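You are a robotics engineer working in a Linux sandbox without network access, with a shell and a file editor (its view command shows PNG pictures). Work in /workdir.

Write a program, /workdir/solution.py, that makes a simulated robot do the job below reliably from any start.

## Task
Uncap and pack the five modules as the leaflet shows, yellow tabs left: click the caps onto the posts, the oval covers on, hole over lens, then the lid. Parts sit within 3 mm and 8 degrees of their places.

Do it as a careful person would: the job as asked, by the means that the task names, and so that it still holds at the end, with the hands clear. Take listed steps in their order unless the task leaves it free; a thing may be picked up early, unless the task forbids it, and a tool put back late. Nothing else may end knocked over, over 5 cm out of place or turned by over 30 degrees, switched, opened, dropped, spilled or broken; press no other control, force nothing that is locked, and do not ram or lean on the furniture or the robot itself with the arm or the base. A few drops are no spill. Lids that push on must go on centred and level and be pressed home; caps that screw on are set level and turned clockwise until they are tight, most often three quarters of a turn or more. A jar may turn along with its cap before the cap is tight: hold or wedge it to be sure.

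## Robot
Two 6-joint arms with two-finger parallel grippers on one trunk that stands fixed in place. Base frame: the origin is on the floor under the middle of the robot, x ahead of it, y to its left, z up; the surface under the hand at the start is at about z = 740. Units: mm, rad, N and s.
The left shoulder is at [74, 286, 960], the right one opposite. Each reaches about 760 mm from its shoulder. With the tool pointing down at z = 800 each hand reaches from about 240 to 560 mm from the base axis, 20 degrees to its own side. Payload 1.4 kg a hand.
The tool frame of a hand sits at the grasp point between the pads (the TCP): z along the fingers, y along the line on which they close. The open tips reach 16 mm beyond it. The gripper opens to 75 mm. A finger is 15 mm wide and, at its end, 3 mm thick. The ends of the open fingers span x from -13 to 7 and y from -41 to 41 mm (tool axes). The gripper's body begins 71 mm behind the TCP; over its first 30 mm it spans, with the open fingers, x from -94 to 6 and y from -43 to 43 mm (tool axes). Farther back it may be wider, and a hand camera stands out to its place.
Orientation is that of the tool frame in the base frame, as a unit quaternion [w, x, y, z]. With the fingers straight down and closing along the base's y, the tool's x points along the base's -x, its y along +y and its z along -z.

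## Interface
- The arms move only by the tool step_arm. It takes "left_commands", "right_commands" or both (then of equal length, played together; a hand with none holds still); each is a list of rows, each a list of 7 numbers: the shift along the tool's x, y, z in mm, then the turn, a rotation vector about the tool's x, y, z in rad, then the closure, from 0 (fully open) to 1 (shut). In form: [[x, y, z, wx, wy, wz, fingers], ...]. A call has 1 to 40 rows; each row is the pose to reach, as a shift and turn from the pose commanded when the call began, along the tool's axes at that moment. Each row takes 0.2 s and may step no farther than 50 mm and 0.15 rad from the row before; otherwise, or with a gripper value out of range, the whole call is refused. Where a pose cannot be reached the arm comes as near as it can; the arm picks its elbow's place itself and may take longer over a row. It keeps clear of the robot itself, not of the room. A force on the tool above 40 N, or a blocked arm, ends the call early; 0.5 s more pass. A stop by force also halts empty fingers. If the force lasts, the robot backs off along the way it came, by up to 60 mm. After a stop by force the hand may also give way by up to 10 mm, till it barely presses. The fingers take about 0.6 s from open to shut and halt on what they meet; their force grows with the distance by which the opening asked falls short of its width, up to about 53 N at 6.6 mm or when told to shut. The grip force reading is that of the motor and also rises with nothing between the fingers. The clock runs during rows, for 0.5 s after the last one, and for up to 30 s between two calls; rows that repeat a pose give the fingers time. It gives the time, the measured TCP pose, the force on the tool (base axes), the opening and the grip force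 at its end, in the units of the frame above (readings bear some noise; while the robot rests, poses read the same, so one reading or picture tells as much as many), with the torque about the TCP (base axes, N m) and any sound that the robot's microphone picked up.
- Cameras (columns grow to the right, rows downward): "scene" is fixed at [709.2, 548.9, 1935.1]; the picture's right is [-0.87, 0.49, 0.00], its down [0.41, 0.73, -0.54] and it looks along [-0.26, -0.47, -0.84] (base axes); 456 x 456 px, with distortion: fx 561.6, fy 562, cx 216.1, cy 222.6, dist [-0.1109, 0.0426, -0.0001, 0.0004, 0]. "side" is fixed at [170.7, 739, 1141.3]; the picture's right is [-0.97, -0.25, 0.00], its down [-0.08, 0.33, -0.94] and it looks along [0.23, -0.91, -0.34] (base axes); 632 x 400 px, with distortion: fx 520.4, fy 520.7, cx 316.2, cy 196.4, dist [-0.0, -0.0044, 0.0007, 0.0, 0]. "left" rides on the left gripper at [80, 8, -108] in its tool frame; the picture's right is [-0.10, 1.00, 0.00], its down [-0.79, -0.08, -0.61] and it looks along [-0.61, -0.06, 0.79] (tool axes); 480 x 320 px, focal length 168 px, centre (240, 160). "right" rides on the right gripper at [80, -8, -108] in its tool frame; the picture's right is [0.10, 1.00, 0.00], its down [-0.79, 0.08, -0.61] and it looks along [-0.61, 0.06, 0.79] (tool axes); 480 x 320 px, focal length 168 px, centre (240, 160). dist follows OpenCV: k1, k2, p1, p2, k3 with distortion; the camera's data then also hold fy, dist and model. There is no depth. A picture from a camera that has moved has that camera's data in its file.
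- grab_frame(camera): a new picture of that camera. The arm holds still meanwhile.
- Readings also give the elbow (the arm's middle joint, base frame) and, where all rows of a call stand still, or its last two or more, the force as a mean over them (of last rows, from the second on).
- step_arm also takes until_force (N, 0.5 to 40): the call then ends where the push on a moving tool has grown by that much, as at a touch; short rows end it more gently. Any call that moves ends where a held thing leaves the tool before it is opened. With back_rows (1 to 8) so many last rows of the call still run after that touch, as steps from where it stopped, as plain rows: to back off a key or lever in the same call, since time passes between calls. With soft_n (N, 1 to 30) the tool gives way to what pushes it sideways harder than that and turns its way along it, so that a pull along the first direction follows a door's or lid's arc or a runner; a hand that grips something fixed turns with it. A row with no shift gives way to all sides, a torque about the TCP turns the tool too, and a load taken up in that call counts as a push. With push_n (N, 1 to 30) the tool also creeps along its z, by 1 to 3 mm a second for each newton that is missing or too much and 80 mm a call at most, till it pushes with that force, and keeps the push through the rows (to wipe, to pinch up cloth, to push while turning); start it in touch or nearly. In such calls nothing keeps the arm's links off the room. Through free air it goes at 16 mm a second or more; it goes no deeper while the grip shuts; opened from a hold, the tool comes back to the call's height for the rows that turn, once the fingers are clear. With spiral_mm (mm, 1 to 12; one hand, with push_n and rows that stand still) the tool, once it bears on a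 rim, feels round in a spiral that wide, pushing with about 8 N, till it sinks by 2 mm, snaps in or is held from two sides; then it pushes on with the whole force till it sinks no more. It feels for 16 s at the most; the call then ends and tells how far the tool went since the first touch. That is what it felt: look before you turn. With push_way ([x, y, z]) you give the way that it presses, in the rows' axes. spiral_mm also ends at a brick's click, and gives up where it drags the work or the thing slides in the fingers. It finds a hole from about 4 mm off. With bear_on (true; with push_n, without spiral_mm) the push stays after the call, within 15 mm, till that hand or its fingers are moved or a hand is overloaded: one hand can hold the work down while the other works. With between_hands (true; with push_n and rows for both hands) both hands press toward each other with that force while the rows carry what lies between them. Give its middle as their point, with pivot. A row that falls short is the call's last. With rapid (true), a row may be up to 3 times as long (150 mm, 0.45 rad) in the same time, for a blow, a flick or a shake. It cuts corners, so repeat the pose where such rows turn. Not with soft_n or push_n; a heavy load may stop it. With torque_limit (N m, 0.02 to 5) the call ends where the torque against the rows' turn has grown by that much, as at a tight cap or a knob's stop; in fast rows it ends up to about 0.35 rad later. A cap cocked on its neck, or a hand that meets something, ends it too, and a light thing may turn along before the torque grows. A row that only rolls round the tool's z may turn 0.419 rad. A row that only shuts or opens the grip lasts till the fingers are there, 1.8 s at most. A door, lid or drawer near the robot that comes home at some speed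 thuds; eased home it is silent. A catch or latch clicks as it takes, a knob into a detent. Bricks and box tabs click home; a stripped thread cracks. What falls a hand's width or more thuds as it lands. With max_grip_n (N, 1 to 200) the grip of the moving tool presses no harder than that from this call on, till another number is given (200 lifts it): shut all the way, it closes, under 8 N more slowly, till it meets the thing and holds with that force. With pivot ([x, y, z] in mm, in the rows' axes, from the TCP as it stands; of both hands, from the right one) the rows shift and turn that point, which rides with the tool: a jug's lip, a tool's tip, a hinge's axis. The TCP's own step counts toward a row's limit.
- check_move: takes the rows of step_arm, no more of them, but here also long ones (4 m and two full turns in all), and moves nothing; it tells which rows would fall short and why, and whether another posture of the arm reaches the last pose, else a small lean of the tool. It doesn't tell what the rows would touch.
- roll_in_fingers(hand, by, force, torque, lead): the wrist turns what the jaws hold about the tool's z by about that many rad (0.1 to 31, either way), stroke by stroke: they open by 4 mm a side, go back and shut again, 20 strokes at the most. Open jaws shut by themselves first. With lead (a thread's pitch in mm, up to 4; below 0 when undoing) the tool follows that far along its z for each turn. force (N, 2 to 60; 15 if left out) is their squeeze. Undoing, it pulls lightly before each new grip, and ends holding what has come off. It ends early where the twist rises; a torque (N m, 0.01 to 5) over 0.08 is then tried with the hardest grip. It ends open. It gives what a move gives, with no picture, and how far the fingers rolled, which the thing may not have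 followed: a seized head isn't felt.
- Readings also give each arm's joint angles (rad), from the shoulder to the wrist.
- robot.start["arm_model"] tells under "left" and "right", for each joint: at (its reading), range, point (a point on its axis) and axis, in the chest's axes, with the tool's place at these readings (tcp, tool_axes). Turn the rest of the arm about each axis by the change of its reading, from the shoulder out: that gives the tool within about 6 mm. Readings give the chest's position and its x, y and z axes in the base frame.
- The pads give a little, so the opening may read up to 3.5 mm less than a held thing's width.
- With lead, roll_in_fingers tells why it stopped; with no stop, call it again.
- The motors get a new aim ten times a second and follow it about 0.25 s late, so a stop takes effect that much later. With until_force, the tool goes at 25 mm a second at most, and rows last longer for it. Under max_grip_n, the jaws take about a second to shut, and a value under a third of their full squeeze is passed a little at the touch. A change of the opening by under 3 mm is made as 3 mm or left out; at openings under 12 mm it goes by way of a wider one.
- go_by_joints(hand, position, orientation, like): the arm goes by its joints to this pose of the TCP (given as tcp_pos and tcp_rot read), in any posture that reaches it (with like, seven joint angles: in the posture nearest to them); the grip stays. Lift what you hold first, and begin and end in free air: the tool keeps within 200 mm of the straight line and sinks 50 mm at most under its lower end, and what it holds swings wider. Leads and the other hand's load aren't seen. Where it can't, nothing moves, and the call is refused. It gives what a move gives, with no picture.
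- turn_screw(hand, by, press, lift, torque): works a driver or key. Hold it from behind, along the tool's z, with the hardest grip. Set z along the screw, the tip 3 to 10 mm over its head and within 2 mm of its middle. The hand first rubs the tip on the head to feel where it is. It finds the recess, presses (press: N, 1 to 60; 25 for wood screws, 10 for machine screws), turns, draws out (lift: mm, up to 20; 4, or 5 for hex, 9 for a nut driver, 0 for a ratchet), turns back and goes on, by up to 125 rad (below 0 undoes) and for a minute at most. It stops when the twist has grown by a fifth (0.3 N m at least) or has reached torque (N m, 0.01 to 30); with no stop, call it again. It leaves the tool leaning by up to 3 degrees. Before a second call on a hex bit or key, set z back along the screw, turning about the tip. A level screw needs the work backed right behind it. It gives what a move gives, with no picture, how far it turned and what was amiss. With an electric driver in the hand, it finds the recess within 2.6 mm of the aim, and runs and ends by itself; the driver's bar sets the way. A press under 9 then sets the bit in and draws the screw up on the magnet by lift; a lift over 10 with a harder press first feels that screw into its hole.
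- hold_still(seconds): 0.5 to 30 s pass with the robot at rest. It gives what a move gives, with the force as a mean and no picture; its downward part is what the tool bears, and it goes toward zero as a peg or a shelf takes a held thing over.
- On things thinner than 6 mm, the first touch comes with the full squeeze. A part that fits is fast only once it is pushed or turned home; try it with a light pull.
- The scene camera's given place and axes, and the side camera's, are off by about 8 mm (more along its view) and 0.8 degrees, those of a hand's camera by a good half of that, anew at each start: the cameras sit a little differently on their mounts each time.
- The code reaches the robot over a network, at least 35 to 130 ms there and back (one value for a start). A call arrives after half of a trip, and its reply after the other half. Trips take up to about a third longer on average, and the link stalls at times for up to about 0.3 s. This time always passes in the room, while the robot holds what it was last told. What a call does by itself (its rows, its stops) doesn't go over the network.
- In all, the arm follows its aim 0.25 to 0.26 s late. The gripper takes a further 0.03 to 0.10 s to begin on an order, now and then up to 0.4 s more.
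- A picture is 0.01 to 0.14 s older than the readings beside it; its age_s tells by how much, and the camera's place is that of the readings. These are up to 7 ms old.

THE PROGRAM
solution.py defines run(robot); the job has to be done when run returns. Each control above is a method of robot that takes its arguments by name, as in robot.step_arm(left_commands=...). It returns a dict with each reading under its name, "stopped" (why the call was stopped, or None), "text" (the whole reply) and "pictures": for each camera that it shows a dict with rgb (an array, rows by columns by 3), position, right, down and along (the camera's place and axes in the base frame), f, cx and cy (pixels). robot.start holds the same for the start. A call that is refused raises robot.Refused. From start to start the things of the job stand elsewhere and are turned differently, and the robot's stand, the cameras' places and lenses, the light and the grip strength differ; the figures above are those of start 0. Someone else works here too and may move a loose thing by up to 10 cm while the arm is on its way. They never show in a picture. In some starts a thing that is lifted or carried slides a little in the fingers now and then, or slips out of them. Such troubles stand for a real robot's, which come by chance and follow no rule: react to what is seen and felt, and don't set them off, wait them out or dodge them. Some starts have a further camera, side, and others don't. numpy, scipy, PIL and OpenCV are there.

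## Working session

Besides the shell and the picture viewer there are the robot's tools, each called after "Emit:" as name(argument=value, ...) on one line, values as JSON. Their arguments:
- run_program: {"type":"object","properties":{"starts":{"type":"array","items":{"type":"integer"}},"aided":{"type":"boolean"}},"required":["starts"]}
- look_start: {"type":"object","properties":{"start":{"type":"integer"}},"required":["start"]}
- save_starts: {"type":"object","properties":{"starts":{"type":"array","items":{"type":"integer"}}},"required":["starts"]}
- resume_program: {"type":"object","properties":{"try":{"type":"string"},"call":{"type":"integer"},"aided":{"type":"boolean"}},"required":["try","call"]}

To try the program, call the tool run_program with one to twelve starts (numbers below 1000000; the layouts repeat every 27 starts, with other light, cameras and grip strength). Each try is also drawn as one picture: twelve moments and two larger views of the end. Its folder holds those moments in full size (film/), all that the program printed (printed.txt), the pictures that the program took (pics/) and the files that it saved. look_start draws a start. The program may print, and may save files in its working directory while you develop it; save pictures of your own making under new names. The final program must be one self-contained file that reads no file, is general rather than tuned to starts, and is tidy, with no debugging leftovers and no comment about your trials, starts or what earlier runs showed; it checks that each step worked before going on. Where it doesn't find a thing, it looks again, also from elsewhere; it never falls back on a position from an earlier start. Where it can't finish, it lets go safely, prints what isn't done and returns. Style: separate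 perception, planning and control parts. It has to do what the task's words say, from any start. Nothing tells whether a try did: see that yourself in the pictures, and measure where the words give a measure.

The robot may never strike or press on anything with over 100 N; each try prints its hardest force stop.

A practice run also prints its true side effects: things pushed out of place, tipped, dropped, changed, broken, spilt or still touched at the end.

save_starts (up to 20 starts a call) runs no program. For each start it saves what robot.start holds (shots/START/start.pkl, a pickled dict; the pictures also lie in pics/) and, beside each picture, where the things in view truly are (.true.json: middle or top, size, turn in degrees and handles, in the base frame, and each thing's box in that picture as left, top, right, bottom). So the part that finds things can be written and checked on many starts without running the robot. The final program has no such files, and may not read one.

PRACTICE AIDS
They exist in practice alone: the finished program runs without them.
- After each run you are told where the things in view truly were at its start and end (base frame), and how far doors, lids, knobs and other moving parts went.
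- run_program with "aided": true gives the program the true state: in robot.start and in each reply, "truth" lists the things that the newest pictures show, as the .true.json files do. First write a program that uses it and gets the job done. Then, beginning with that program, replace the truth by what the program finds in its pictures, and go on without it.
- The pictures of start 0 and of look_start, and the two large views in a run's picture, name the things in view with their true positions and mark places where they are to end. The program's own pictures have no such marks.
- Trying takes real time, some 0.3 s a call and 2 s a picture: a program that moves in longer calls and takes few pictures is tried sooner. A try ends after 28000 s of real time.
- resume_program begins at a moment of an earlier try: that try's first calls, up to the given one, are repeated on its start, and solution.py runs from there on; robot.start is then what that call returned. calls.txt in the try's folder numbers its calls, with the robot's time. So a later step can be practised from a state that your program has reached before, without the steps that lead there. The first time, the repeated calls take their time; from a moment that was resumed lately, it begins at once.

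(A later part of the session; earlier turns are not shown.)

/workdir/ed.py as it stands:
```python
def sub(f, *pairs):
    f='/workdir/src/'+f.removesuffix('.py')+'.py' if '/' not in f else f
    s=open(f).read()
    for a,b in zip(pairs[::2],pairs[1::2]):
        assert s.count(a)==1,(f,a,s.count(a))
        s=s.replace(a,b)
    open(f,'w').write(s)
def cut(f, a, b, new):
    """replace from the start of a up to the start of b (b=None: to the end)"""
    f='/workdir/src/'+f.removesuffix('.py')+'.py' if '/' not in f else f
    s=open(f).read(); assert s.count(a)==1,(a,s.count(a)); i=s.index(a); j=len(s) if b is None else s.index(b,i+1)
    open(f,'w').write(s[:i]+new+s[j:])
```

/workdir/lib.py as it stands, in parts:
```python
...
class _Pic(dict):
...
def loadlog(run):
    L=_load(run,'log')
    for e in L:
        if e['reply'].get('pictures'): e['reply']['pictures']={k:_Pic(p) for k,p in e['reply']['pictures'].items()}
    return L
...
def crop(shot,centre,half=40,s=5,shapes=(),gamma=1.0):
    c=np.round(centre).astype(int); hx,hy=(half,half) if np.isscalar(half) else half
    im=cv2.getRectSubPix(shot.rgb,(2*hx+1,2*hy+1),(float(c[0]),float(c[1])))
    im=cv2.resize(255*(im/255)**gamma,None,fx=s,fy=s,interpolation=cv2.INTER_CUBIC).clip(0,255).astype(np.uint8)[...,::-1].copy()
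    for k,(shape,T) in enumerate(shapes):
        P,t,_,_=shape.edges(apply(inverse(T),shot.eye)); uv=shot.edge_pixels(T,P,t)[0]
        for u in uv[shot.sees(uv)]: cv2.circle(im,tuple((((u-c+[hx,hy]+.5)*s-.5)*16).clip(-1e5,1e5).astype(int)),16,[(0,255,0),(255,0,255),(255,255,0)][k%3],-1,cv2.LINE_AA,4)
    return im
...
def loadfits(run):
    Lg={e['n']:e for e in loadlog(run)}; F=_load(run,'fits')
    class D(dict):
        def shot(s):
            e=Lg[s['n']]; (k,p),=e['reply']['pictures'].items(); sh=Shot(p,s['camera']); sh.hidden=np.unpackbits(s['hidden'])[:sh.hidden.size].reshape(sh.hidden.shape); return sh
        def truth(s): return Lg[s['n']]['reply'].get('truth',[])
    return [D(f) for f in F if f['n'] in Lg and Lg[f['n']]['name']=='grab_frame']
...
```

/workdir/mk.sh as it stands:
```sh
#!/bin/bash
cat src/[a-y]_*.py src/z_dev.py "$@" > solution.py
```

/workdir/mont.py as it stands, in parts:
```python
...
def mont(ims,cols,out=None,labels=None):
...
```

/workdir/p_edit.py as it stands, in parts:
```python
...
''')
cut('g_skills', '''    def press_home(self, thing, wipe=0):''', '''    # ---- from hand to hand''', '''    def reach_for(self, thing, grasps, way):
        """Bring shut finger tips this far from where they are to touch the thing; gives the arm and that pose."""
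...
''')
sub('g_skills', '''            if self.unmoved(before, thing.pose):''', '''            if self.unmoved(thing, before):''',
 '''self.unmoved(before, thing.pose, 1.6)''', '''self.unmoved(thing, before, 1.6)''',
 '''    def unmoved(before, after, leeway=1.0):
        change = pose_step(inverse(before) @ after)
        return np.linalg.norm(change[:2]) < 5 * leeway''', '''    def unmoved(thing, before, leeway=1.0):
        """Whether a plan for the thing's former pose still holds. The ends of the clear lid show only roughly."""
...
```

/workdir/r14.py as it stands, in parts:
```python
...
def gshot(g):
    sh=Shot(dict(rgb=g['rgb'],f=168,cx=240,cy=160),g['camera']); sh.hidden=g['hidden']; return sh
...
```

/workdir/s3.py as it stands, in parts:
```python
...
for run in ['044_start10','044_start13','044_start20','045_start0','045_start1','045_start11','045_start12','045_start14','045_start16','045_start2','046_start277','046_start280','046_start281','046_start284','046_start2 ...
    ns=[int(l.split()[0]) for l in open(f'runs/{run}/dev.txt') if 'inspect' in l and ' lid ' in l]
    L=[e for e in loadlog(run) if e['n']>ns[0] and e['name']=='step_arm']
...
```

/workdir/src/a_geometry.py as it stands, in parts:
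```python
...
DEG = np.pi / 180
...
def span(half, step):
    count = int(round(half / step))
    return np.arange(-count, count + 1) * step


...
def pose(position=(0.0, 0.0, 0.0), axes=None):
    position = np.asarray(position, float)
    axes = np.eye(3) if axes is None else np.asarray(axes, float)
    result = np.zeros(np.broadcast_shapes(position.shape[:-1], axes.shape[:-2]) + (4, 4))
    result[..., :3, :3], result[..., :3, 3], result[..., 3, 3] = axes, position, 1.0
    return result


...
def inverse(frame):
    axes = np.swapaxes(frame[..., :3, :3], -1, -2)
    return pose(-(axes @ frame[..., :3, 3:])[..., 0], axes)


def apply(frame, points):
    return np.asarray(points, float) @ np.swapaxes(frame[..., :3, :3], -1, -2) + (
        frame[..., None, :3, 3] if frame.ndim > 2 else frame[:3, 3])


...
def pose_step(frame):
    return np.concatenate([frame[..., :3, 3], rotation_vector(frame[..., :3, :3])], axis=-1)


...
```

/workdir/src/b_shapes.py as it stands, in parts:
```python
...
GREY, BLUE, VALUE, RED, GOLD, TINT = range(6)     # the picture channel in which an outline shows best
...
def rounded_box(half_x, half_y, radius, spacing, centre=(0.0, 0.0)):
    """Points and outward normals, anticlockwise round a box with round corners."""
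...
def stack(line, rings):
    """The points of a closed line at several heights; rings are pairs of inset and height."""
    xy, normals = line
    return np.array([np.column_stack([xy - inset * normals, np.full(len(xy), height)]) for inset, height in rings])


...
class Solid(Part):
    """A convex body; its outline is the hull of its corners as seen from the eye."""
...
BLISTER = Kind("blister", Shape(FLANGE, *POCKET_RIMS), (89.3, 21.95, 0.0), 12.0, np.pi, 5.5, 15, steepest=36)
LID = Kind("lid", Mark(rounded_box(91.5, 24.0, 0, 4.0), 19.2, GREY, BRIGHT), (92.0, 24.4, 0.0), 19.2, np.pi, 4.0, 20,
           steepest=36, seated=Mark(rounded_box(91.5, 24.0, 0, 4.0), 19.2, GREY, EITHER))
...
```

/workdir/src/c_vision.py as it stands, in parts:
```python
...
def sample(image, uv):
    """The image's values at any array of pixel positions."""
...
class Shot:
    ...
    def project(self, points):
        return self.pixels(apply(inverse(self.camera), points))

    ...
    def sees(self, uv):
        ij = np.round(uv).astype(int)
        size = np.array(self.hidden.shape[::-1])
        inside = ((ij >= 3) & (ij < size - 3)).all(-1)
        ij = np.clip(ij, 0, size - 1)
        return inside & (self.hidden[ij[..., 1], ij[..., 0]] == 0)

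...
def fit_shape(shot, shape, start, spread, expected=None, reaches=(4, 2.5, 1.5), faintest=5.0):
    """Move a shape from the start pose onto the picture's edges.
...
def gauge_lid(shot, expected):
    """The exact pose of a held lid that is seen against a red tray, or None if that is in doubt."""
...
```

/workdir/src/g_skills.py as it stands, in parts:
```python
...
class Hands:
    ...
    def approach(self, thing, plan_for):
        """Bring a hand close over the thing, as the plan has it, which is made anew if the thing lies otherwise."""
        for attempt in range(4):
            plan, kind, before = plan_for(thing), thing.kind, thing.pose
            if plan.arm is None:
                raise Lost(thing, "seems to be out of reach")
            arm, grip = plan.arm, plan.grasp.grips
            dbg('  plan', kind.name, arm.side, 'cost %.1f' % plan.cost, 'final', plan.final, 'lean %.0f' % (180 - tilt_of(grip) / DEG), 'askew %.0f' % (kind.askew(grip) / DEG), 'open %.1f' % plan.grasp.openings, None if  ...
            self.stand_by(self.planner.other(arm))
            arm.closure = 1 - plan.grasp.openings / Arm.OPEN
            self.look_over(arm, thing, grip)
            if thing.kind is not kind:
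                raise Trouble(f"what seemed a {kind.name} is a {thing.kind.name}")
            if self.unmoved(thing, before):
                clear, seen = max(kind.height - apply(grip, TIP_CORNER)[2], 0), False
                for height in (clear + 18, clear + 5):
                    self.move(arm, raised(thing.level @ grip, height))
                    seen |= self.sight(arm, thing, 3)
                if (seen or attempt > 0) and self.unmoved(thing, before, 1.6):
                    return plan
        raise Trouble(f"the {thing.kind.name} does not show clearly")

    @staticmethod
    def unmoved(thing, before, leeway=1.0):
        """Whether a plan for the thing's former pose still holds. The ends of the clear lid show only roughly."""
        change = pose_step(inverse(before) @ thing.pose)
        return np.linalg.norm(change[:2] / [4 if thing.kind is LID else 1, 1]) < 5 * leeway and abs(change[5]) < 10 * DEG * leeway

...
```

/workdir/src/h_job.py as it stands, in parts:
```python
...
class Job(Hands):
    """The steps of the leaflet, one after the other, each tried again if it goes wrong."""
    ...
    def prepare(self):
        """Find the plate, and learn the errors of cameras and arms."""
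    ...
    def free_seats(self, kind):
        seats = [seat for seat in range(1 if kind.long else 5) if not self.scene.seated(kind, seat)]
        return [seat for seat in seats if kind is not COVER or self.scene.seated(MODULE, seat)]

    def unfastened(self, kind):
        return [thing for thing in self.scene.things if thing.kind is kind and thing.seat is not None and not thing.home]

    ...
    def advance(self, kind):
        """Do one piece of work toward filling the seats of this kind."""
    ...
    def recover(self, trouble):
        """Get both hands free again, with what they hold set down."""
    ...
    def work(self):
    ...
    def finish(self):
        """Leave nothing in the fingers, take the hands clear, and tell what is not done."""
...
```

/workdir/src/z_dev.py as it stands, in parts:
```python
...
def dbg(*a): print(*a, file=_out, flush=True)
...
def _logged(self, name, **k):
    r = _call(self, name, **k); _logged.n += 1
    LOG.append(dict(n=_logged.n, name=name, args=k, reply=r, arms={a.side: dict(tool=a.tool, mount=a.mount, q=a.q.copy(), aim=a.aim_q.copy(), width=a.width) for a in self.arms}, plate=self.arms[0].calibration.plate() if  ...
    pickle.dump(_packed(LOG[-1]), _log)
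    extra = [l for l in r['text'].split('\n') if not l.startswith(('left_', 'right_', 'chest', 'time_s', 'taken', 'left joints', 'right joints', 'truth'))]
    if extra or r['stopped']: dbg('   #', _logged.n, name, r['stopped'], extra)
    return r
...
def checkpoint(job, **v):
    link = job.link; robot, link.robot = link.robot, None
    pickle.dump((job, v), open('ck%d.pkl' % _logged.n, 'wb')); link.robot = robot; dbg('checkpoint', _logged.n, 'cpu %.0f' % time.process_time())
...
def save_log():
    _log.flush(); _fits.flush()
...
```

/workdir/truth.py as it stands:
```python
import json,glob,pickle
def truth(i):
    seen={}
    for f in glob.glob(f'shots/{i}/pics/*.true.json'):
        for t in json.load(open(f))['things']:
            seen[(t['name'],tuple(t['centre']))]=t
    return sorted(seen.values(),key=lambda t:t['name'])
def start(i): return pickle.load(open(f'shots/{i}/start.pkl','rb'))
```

```bash
cd /workdir; cp -r src src_coax; cp src_bak6/*.py src/; python - <<'EOF'
from ed import *
sub('g_skills', '''            if self.unmoved(before, thing.pose):''', '''            if self.unmoved(thing, before):''',
 '''self.unmoved(before, thing.pose, 1.6)''', '''self.unmoved(thing, before, 1.6)''',
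 '''    def unmoved(before, after, leeway=1.0):
        change = pose_step(inverse(before) @ after)
        return np.linalg.norm(change[:2]) < 5 * leeway''', '''    def unmoved(thing, before, leeway=1.0):
        """Whether a plan for the thing's former pose still holds. The ends of the clear lid show only roughly."""
        change = pose_step(inverse(before) @ thing.pose)
        return np.linalg.norm(change[:2] / [4 if thing.kind is LID else 1, 1]) < 5 * leeway''')
EOF
cat > e21.py <<'EOF'
import traceback, os
def only(job, kind, n=1):
    for _ in range(12):
        if not (job.free_seats(kind) or job.unfastened(kind)) or n == 0: return
        try: job.advance(kind); checkpoint(job)
        except Trouble as t: n -= 1; job.recover(t)
def guarded(f):
    try: f()
    except Exception: dbg(traceback.format_exc()); print('EXC', traceback.format_exc()[-200:])
    finally: save_log()
def run(robot):
    job = Job(robot); start = int(os.getcwd().split('start')[-1].split('_')[0])
    def body():
        job.prepare(); checkpoint(job)
        if 270 <= start < 540: only(job, BLISTER, 3); only(job, LID, 1)
        else: job.work()
        job.finish(); print('calls', _logged.n, 'cpu %.0f' % time.process_time())
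    guarded(body)
EOF
./mk.sh e21.py; awk '/inspect True.*blister/{f=1} f' runs/048_start283/dev.txt | grep -v "plate\|checkp" | head -40 | cut -c1-150; grep -n "def slide_lid" -A14 src/c_vision.py
```

```text
    90 inspect True 750.0 blister [445.4  30.7 750. ] yaw 90 err [-0.6  0.7 -0. ] yaw 0.3 
  plan lid right cost 0.2 final True lean 15 askew -0 open 60.8 [445.44  30.73 755.49]
    93 recognise lid [ 318.4 -229.6  738.1] yaw 85  
    95 sight lid [ 317.9 -230.5  737.7] yaw 85  
    97 sight lid [ 318.5 -230.5  737.9] yaw 85  
    hovering [ 0.17 -0.14 20.92]
    arrived [1.97 0.14 0.49]
    settled [1.97 0.14 0.49]
    closed 49.0 expected 49.0
    in hand 1 [-0.04  0.23 -0.15] [-0.48  0.47  0.08] askew 0.0
    101 held lid [ 318.9 -230.2  759.9] yaw 85  
  deliver lid 0 cost 0.0 True
    gauge 13.5 0.049 0.045 0.48
    gauge -2.0 0.085 0.068 0.25
    gauge 13.5 0.067 0.064 0.43
    hovers [0.33 0.14 7.83 0.02 0.02 0.  ]
    127 inspect True 760.4 lid [445.2  35.1 756.7] yaw 89  
  touch left cost 0.4 [444.9  130.3  779.69] [-0.25 -0.97  0.  ] [ 0.  0. -1.]
    coaxed [1 0 0] [1.51 1.31 0.71] [-5.3  2.7  0.1]
  touch right cost 0.5 [445.84 -69.28 779.69] [-0.5   0.86  0.  ] [ 0.  0. -1.]
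    coaxed [-1  0  0] [ 1.87  2.67 -0.96] [-4.8 -3.1  0.8]
  touch left cost 0.0 [445.44  30.73 790.69] [0.5  0.87 0.  ] [ 0.  0. -1.]
    push 6 [-2.6  0.4  8.3] [446.    29.52 793.25] 0.0
    push 10 [-2.5  0.7 12.9] [445.59  29.91 791.68] 0.0
    push 15 [-2.9  0.5 19.2] [445.04  30.34 790.33] 0.0
    push 19 [-4.  -0.4 23.1] [443.54  31.21 789.55] 0.0
  touch left cost 0.6 [412.82  28.75 780.66] [0.69 0.7  0.17] [ 0.12  0.12 -0.98]
    coaxed [0 1 0] [ 0.36  0.58 -1.06] [-3.3  3.4  1.4]
  touch left cost 0.8 [477.13  30.72 779.69] [-0.5  -0.87  0.  ] [ 0.  0. -1.]
    coaxed [ 0 -1  0] [ 1.69  2.33 -2.93] [ 7.4 -3.7 -1.6]
  touch left cost 0.4 [444.9  130.3  779.69] [-0.25 -0.97  0.  ] [ 0.  0. -1.]
    coaxed [1 0 0] [2.19 2.66 0.21] [-4.7  3.4  0. ]
    push 2 [-3.8  4.5  0.5] [442.52 132.   780.11] 0.0
    push 3 [-4.8  6.3  0.5] [442.27 131.36 780.38] 0.0
  touch right cost 0.5 [445.84 -69.28 779.69] [-0.5   0.86  0.  ] [ 0.  0. -1.]
    coaxed [-1  0  0] [ 1.8   2.21 -1.2 ] [-4.8 -3.6  1.8]
    push 2 [-2.5 -2.3  0.7] [443.38 -61.09 780.57] 0.0
    push 3 [-2.5 -2.2  0.8] [441.74 -53.44 782.47] 0.0
  touch left cost 0.0 [445.44  30.73 790.69] [0.5  0.87 0.  ] [ 0.  0. -1.]
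    push 7 [-1.   1.   9.6] [442.81  29.7  789.66] 0.0
152:def slide_lid(shot, frame):
153-    """The pose of a lid whose sides are placed well, slid until its ends fit too."""
154-    steps = grid(span(102, 1.5), span(2, 1), [0])
155-    scores = sum(contrast(shot, shape, frame @ pose(steps), limit=0.1) for shape in (LID.shape, LID_ENDS))
156-    return frame @ pose(steps[(scores * (1 - np.abs(steps[:, 0]) / 600)).argmax()])
157-
158-
159-class Fit:
160-    """A shape's pose as found in a shot; information is about a step in the thing's own frame."""
161-
162-    def __init__(self, frame, information, matched, visible):
163-        self.pose, self.information, self.matched = frame, information, matched
164-        self.share = matched / max(visible, 1)
165-
166-
```

```bash
cd /workdir; cat > s2.py <<'EOF'
from lib import *
import sys
ims=[];lab=[]
for run in sys.argv[1:]:
    for f in loadfits(run):
        if f['by']=='gauge_lid':
            sh=f.shot(); c=np.array([240,130])
            ims+= [crop(sh,c,(100,130),2.2,[]), crop(sh,c,(100,130),2.2,[(f['shape'],f['pose'])])]; lab+=['%s %d'%(run,f['n'])]*2
mont(ims[:8],4,'v/a.png',lab[:8])
EOF
python s2.py 048_start283; python - <<'EOF'
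from lib import *
F=[f for f in loadfits('046_start283') if f['by']=='refine' and 90<f['n']<96][:2]
ims=[]
for f in F:
    sh=f.shot(); c=np.array([240,130]); ims+=[crop(sh,c,(130,130),2.5,[]),crop(sh,c,(130,130),2.5,[(f['shape'],f['pose'])])]
mont(ims,2,'v/b.png')
EOF
```

```text
(no output)
```

View /workdir/v/a.png

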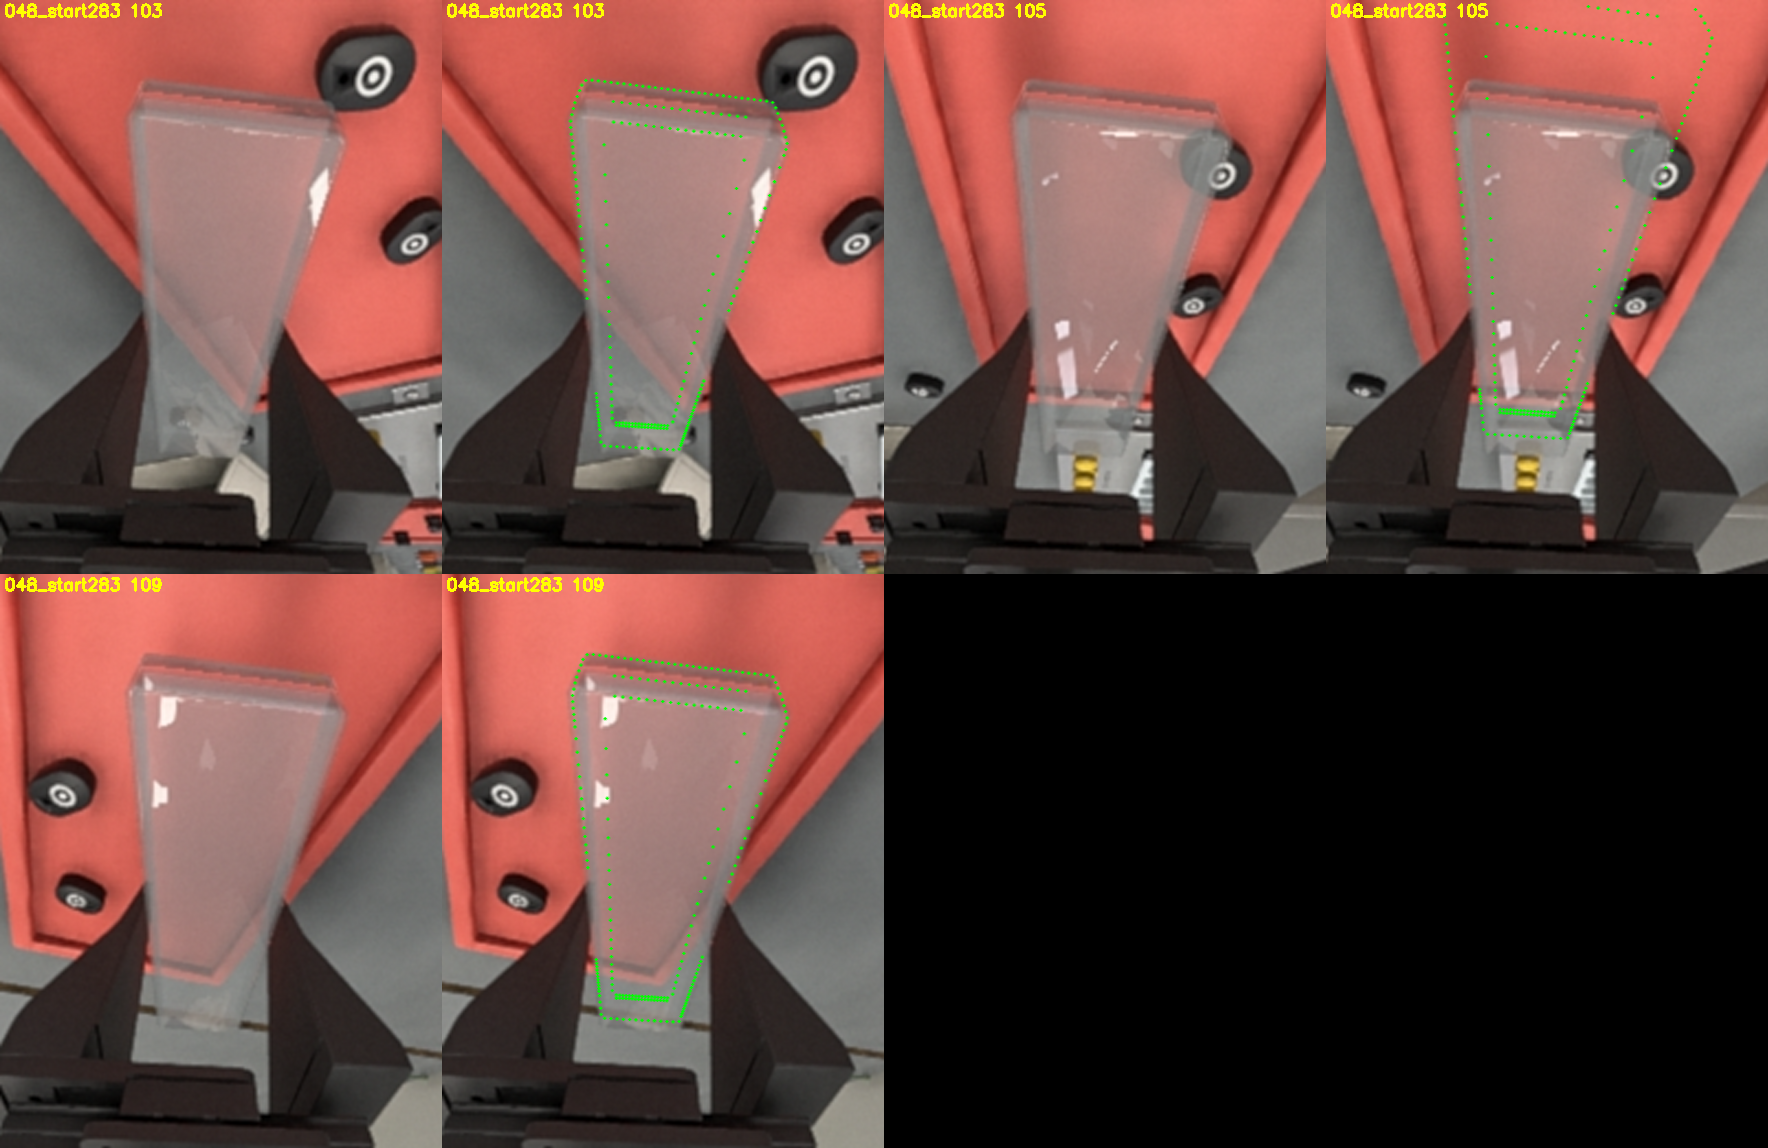

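View /workdir/v/b.png

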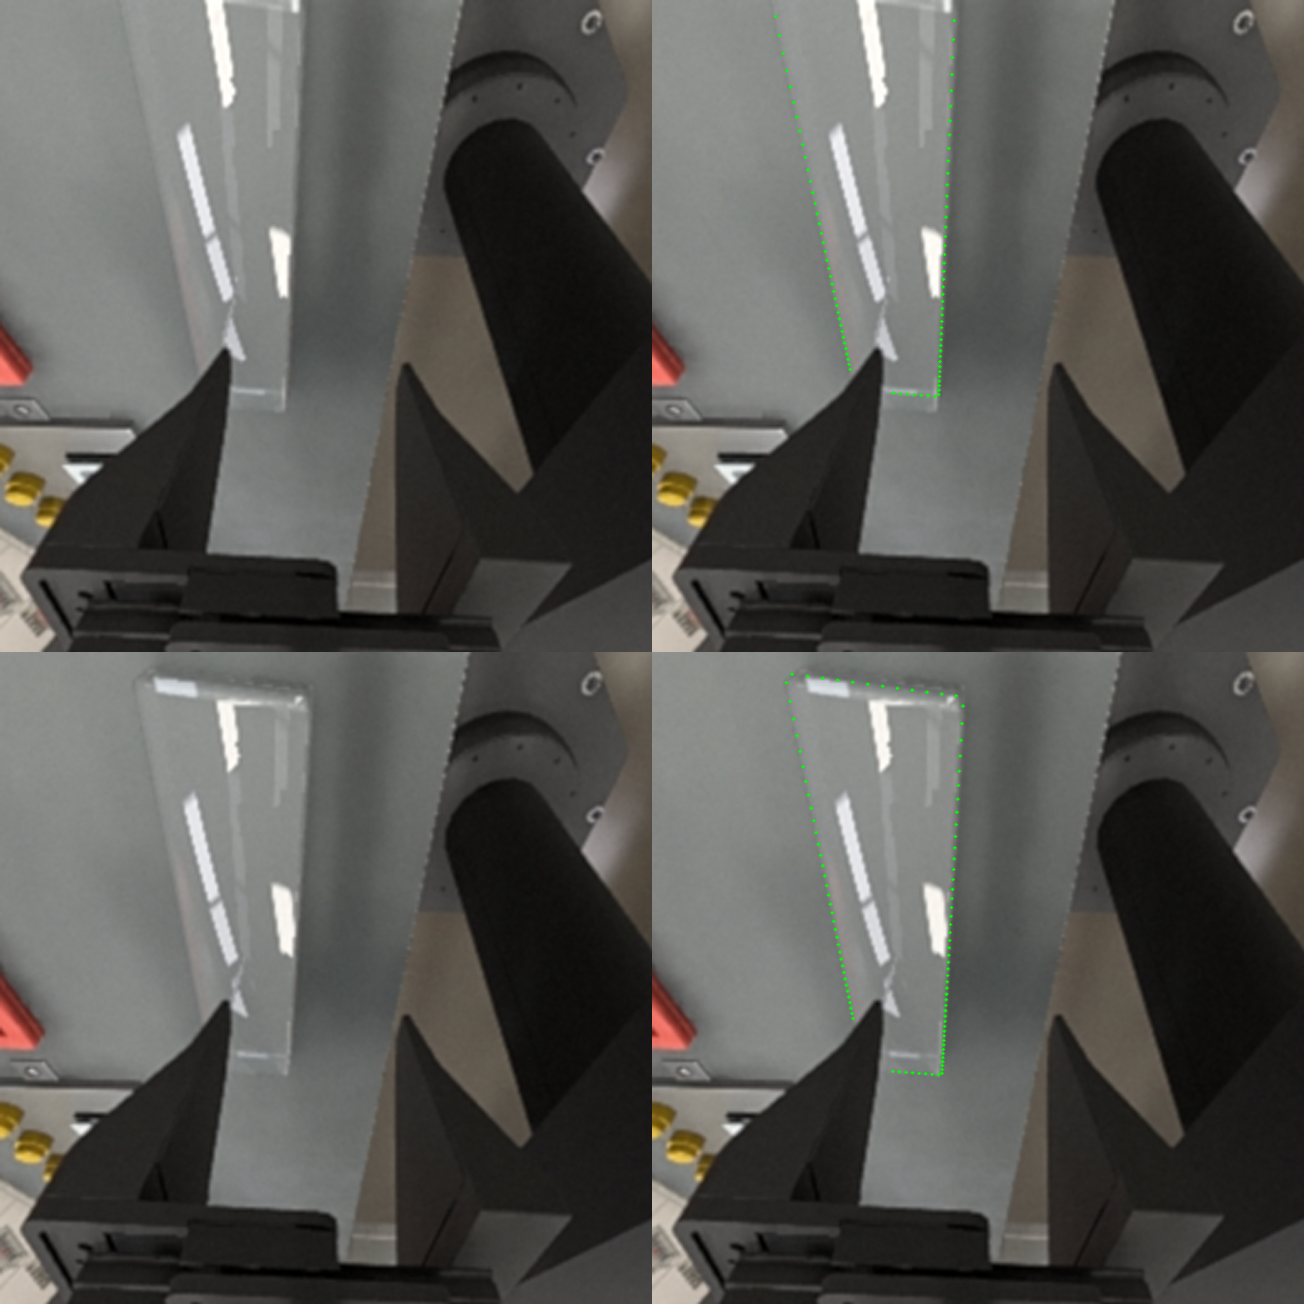

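```bash
cd /workdir; cat r14.py | head -30; cat r20.py; sed -n 1,150p src/c_vision.py; sed -n 1,160p src/b_shapes.py | grep -n "class Solid" -A30
```

```text
from lib import *
import pickle
G=pickle.load(open('gauge.pkl','rb'))
def gshot(g):
    sh=Shot(dict(rgb=g['rgb'],f=168,cx=240,cy=160),g['camera']); sh.hidden=g['hidden']; return sh
if __name__=='__main__':
  ims=[];lab=[]
  for g in G:
    sh=gshot(g); s=np.sign(apply(inverse(g['expected']),sh.eye)[0])
    ims.append(crop(sh,sh.project(apply(g['expected'],[s*90,0,10])),(55,17),4,[],1)); lab.append(g['run'][4:])
  mont(ims,3,'v/a.png',lab)
from r14 import *
for g in G:
    print(g['run'],end=' '); T=gauge_lid(gshot(g),g['expected'])


# ======================================================================================
# Perception: pictures, and fitting shapes to them
# ======================================================================================

GAMMA = 2.2


def shade(light):
    """The picture's value for an amount of light."""
    return 255 * np.maximum(light, 0) ** (1 / GAMMA)


def sample(image, uv):
    """The image's values at any array of pixel positions."""
    flat = np.asarray(uv, np.float32).reshape(-1, 2)
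    padded = np.zeros((-(-len(flat) // 1024) * 1024, 2), np.float32)
    padded[:len(flat)] = flat
    if not len(flat):
        return np.zeros(np.shape(uv)[:-1] + image.shape[2:], image.dtype)
    values = cv2.remap(image, padded.reshape(-1, 1024, 2), None, cv2.INTER_CUBIC, borderMode=cv2.BORDER_REPLICATE)
    return values.reshape((-1,) + image.shape[2:])[:len(flat)].reshape(np.shape(uv)[:-1] + image.shape[2:])


def picture_pose(picture):
    return pose(picture["position"], nearest_rotation(np.transpose([picture[k] for k in ("right", "down", "along")])))


class Shot:
    """A picture without distortion, the pose of its camera, and the pixels that are hidden."""

    def __init__(self, picture, camera=None):
        self.camera = picture_pose(picture) if camera is None else camera
        self.focal = np.array([picture["f"], picture.get("fy", picture["f"])])
        self.centre = np.array([picture["cx"], picture["cy"]]) - 0.5
        rgb = np.ascontiguousarray(picture["rgb"], np.uint8)
        if "dist" in picture:
            matrix = np.array([[self.focal[0], 0, self.centre[0]], [0, self.focal[1], self.centre[1]], [0, 0, 1]])
            rgb = cv2.undistort(rgb, matrix, np.array(picture["dist"], float))
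        self.rgb = rgb.astype(np.float32)
        light = (self.rgb / 255) ** GAMMA
        red, green, blue = np.moveaxis(light, -1, 0)
        self.channels = [light.mean(2), blue.copy(), light.max(2), red - green, green - blue + 0.005, (red - green) / (red + green + 0.01)]
        self.hidden = np.zeros(rgb.shape[:2], np.uint8)
        self.blurred = {}

    def smooth(self, channel, blur):
        if (channel, blur) not in self.blurred:
            self.blurred[channel, blur] = cv2.GaussianBlur(np.log(shade(self.channels[channel]) + 15), (0, 0), blur)
        return self.blurred[channel, blur]

    @property
    def eye(self):
        return self.camera[:3, 3]

    def pixels(self, local):
        return local[..., :2] / np.maximum(local[..., 2:], 0.1) * self.focal + self.centre

    def project(self, points):
        return self.pixels(apply(inverse(self.camera), points))

    def on_plane(self, uv, height):
        local = (np.asarray(uv, float) - self.centre) / self.focal
        rays = np.concatenate([local, np.ones(local.shape[:-1] + (1,))], -1) @ self.camera[:3, :3].T
        return self.eye + rays * (height - self.eye[2]) / np.minimum(rays[..., 2:], -1e-3)

    def masked(self, hulls, margin=2):
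        """The same shot with these convex bodies hidden as well."""
        shot = Shot.__new__(Shot)
        shot.__dict__.update(self.__dict__)
        mask = np.zeros_like(self.hidden)
        for hull in hulls:
            local = apply(inverse(self.camera), hull)
            if local[:, 2].max() > 5:
                uv = np.round(np.clip(self.pixels(local), -4000, 4000)).astype(np.int32)
                cv2.fillConvexPoly(mask, cv2.convexHull(uv), 1)
        if margin:
            mask = cv2.dilate(mask, cv2.getStructuringElement(cv2.MORPH_ELLIPSE, (2 * margin + 1,) * 2))
        shot.hidden = self.hidden | mask
        return shot

    def sees(self, uv):
        ij = np.round(uv).astype(int)
        size = np.array(self.hidden.shape[::-1])
        inside = ((ij >= 3) & (ij < size - 3)).all(-1)
        ij = np.clip(ij, 0, size - 1)
        return inside & (self.hidden[ij[..., 1], ij[..., 0]] == 0)

    def share_seen(self, shape, frame):
        points = shape.edges(apply(inverse(frame), self.eye))[0]
        return self.sees(self.project(apply(frame, points))).sum() / max(len(points), 1)

    def edge_pixels(self, frame, points, tangents):
        """Where edges of a thing at this pose (or these poses) lie, and their outward normals."""
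        relative = inverse(self.camera) @ frame
        local = apply(relative, points)
        normal = np.cross(local, tangents @ np.swapaxes(relative[..., :3, :3], -1, -2))[..., :2]
        return self.pixels(local), normal / (np.linalg.norm(normal, axis=-1, keepdims=True) + 1e-9), local


def find_edges(image, uv, normals, reach, polarity):
    """The offset and the height of the clearest step in brightness along each normal."""
    offsets = np.arange(-reach - 1, reach + 1.01, 0.5)
    lines = uv[:, None] + offsets[:, None] * normals[:, None]
    sideways = (normals[:, ::-1] * [1, -1])[:, None]
    profile = sample(image, np.stack([lines - sideways, lines, lines + sideways])).mean(0)
    slope, offsets = profile[:, 2:] - profile[:, :-2], offsets[1:-1]
    slope = np.where(polarity[:, None] == EITHER, np.abs(slope), slope * polarity[:, None])
    height = np.abs(shade(profile[:, 2:]) - shade(profile[:, :-2])) * (slope > 0)
    peak = np.zeros(slope.shape, bool)
    peak[:, 1:-1] = (slope[:, 1:-1] >= slope[:, :-2]) & (slope[:, 1:-1] > slope[:, 2:])
    merit = np.where(peak, height, 0) * np.exp(-0.5 * (offsets / reach) ** 2)
    k, rows = merit.argmax(1).clip(1, len(offsets) - 2), np.arange(len(uv))
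    before, best, after = slope[rows, k - 1], slope[rows, k], slope[rows, k + 1]
    found = merit.max(1) > 0
    offset = offsets[k] + 0.25 * (before - after) / np.minimum(before - 2 * best + after, -1e-12)
    return np.where(found, offset, 0), np.where(found, height[rows, k], 0)


def contrast(shot, shape, frames, blur=1.2, limit=0.4):
    """For each pose, how well the shape's edges lie on steps in brightness."""
    eye = apply(inverse(frames[len(frames) // 2]), shot.eye)
    (points, tangents, channel, polarity), scores = shape.edges(eye), []
    for first in range(0, len(frames), 1000):
        uv, normals, _ = shot.edge_pixels(frames[first:first + 1000], points, tangents)
        steps = np.zeros(uv.shape[:2], np.float32)
        for k in np.unique(channel):
            image = shot.smooth(k, blur)
            here, stride = uv[:, channel == k], normals[:, channel == k] * 1.3 * blur
            steps[:, channel == k] = sample(image, here + stride) - sample(image, here - stride)
        steps = np.clip(np.where(polarity == EITHER, np.abs(steps), steps * polarity), -limit, limit)
        seen = shot.sees(uv)
        scores.append((steps * seen).sum(1) / np.maximum(seen.sum(1), 0.5 * len(points) + 1))
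    return np.concatenate(scores)


def best_pose(shot, shape, frames, **options):
    return frames[contrast(shot, shape, frames, **options).argmax()]


def search_near(shots, shape, frame, reach, turns=(0.0,), step=1.0, **options):
    """The best contrast of a shape that is shifted and turned on its floor, and its pose there."""
    shifts, found = pose(grid(span(reach, step), span(reach, step), [0])), []
    for turn in turns:
        frames = frame @ shifts @ flat_pose(0, 0, 0, turn)
        scores = np.mean([contrast(shot, shape, frames, **options) for shot in shots], axis=0)
        found.append((scores.max(), frames[scores.argmax()]))
    return max(found, key=lambda pair: pair[0])

97:class Solid(Part):
98-    """A convex body; its outline is the hull of its corners as seen from the eye."""
99-
100-    def __init__(self, corners, count=44, channel=VALUE, polarity=DARK):
101-        self.corners, self.count = np.reshape(corners, (-1, 3)), count
102-        self.channel, self.polarity = channel, polarity
103-
104-    def flatten(self, eye, points):
105-        ahead = self.corners.mean(0) - eye
106-        right = np.cross(ahead, [0.31, 0.53, 0.79])
107-        axes = np.array([right, np.cross(right, ahead), ahead])
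108-        local = (points - eye) @ (axes / np.linalg.norm(axes, axis=1, keepdims=True)).T
109-        return (np.linalg.norm(ahead) * local[:, :2] / np.maximum(local[:, 2:], 5.0)).astype(np.float32)
110-
111-    def outline(self, eye):
112-        flat = self.flatten(eye, self.corners)
113-        order = cv2.convexHull(flat, returnPoints=False)[:, 0]
114-        order = np.r_[order, order[0]]
115-        way = np.r_[0, np.cumsum(np.linalg.norm(np.diff(flat[order], axis=0), axis=1))]
116-        places = np.interp((np.arange(self.count) + 0.5) / self.count * way[-1], way, np.arange(len(way)))
117-        a, b = self.corners[order[places.astype(int)]], self.corners[order[places.astype(int) + 1]]
118-        return a + (b - a) * (places % 1)[:, None], (b - a) / np.linalg.norm(b - a, axis=1, keepdims=True)
119-
120-    def overlaps(self, eye, points, margin=0.8):
121-        hull = cv2.convexHull(self.flatten(eye, self.corners))
122-        return np.array([cv2.pointPolygonTest(hull, (float(x), float(y)), True) > -margin
123-                         for x, y in self.flatten(eye, points)], bool)
124-
125-
126-class Sunk(Solid):
127-    """A body in a pocket. The pocket is dark, so the outline shows only against the flange."""
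```

```bash
cd /workdir; cat > s4.py <<'EOF'
from lib import *
import pickle
G=pickle.load(open('gauge.pkl','rb')); have={g['run'] for g in G}
import sys
for run in sys.argv[1:]:
    Lg={e['n']:e for e in loadlog(run)}
    for f in loadfits(run):
        name='%s_%d'%(run,f['n'])
        if f['by']=='gauge_lid' and name not in have:
            job=None
            sh=f.shot(); e=Lg[f['n']]; (side,p),=e['reply']['pictures'].items()
            line=[l for l in open(f'runs/{run}/dev.txt') if l.startswith('    gauge ')]
            k=[g['n'] for g in loadfits(run) if g['by']=='gauge_lid'].index(f['n']); shift=float(line[k].split()[1])
            if run[:3] in('046','048') and k>0 and '283' not in run: continue
            G.append(dict(run=name,rgb=p['rgb'],camera=sh.camera,hidden=sh.hidden,expected=f['start']@pose([-shift,0,0])))
pickle.dump(G,open('gauge.pkl','wb')); print(len(G),[g['run'] for g in G])
EOF
python s4.py 046_start277 046_start280 046_start281 046_start284 046_start294 048_start277 048_start281 048_start283 048_start284 048_start292 048_start294
cat > s5.py <<'EOF'
from r14 import *
class Sides(Part):
    def __init__(s,shape): s.shape=shape; s.corners=shape.corners
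    def edges(s,eye):
        P,t,c,p=s.shape.edges(eye); k=(np.abs(t[:,0])>0.95)&(np.abs(P[:,0])<72); return P[k],t[k],c[k],p[k]
BODY=Solid(stack(rounded_box(92.0, 24.4, 2.0, 1.5), [(1.75, 19.2), (0.45, 18.6), (0, 10), (0, -0.5)]), 160, TINT)
SIDES=Sides(BODY)
def prof(g):
    sh=gshot(g); T=g['expected']
    f=fit_shape(sh,SIDES,T,[0.01,0.3,2.5,0.01,0.02,0.015],reaches=(3,2,1.5),faintest=2.5); T=f.pose
    eye=apply(inverse(T),sh.eye); s=np.sign(eye[0]); shifts=span(24,.25)
    ed=np.array([(92,-0.5),(92,10),(91.55,18.6)])
    X=ed[None,:,0]+shifts[:,None]; ang=(X-abs(eye[0]))/(eye[2]-ed[:,1]); k=ang.argmax(1)
    P=np.zeros((len(shifts),33,3)); P[...,0]=s*X[np.arange(len(k)),k][:,None]; P[...,1]=span(16,1); P[...,2]=ed[k,1][:,None]
    uv=sh.project(apply(T,P)); return shifts,sample(sh.rgb,uv),sample(sh.channels[TINT],uv),sh.sees(uv),f,s,eye
if __name__=='__main__':
    ims=[];lab=[]
    for g in G:
        shifts,rgb,t,seen,f,s,eye=prof(g)
        im=np.full((150,len(shifts)*2,3),255,np.uint8); im[:40]=cv2.resize(rgb.clip(0,255).transpose(1,0,2)[...,::-1].astype(np.uint8),(len(shifts)*2,40))
        m=np.median(t,1); cv2.polylines(im,[np.int32(np.c_[2*np.arange(len(m)),148-m*120])],False,(0,0,0),1)
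        cv2.line(im,(len(shifts),40),(len(shifts),150),(255,0,0),1)
        import io,contextlib
        with contextlib.redirect_stdout(io.StringIO()): T=gauge_lid(gshot(g),g['expected'])
        if T is not None:
            x=s*(inverse(f.pose)@T)[0,3]; cv2.line(im,(int(len(shifts)+x*8),20),(int(len(shifts)+x*8),150),(0,200,0),1)
        ims.append(im); lab.append('%s e%.0f'%(g['run'][4:].replace('start',''),abs(eye[0])))
        print(g['run'],'%.2f'%f.share,f.matched,pose_step(inverse(g['expected'])@f.pose)/[1,1,1,DEG,DEG,DEG])
    mont(ims,4,'v/a.png',lab)
EOF
python s5.py
```

```text
31 ['042_start274', '042_start275', '042_start279', '042_start3', '042_start6', '043_start7', '044_start10', '044_start13', '044_start2', '044_start20', '044_start9', '045_start0', '045_start1', '045_start11', '045_start12', '045_start14', '045_start16', '045_start2', '046_start277_158', '046_start280_98', '046_start281_123', '046_start284_121', '046_start294_223', '048_start277_101', '048_start281_98', '048_start283_103', '048_start283_105', '048_start283_109', '048_start284_127', '048_start292_119', '048_start294_187']
042_start274 0.70 37 [ 0.    0.16  0.39 -0.14 -0.7   0.36]
042_start275 0.96 43 [-0.   -0.28  0.56  0.25  0.47 -0.16]
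042_start279 0.73 40 [ 0.   -0.3   0.83  0.28 -0.45 -0.34]
042_start3 0.98 52 [ 0.    0.25 -0.52 -0.22 -0.7  -0.3 ]
042_start6 0.73 33 [-0.    0.06 -0.61 -0.04 -0.53 -0.28]
043_start7 0.98 48 [ 0.   -0.17  0.25  0.16 -3.48 -0.47]
044_start10 0.97 57 [-0.   -0.29 -0.56  0.26 -1.01  0.3 ]
044_start13 0.96 47 [-0.    0.02  0.02 -0.01 -0.39  0.14]
044_start2 0.92 46 [ 0.   -0.23 -0.06  0.21 -0.    0.02]
044_start20 0.92 46 [ 0.   -0.23 -0.06  0.21 -0.    0.02]
044_start9 0.90 46 [-0.   -0.43 -0.36  0.39  2.28  0.15]
045_start0 0.65 36 [-0.    0.24 -2.76 -0.17 -1.77 -0.47]
045_start1 0.88 49 [-0.    0.08 -0.23 -0.07 -1.17 -0.11]
045_start11 1.00 51 [-0.   -0.23  0.22  0.19  1.22  0.14]
045_start12 0.89 48 [-0.    0.03 -0.99 -0.04  0.06 -0.04]
045_start14 0.98 40 [-0.   -0.14  0.29  0.13  0.1   0.07]
045_start16 0.94 50 [-0.   -0.07  0.58  0.06  0.52 -0.03]
045_start2 0.89 48 [-0.    0.2  -0.03 -0.18 -0.15 -0.28]
046_start277_158 1.00 53 [-0.    0.02 -0.23 -0.02 -0.12 -0.  ]
046_start280_98 0.60 36 [-0.    0.24 -2.21 -0.19 -1.31 -0.49]
046_start281_123 0.84 47 [ 0.   -0.13  0.91  0.13  0.46  0.03]
046_start284_121 0.92 45 [ 0.    0.09 -0.44 -0.07 -1.42  0.09]
046_start294_223 0.78 43 [-0.    0.13 -0.07 -0.11 -1.07 -0.29]
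048_start277_101 0.92 48 [-0.   -0.01  0.06  0.01 -0.53 -0.01]
048_start281_98 0.75 40 [-0.   -0.26 -1.14  0.23  3.07 -0.28]
048_start283_103 0.59 32 [ 0.   -0.18  0.88  0.15 -0.34  0.02]
048_start283_105 0.62 33 [ 0.   -0.26  1.19  0.21 -0.04 -0.22]
048_start283_109 0.73 35 [ 0.   -0.41  0.16  0.32  1.9  -0.71]
048_start284_127 0.87 46 [ 0.    0.07 -0.1  -0.05 -1.01  0.08]
048_start292_119 0.75 43 [-0.    0.03 -0.08 -0.02  0.03 -0.11]
048_start294_187 0.84 47 [ 0.    0.02  0.4  -0.02 -0.71  0.07]
```

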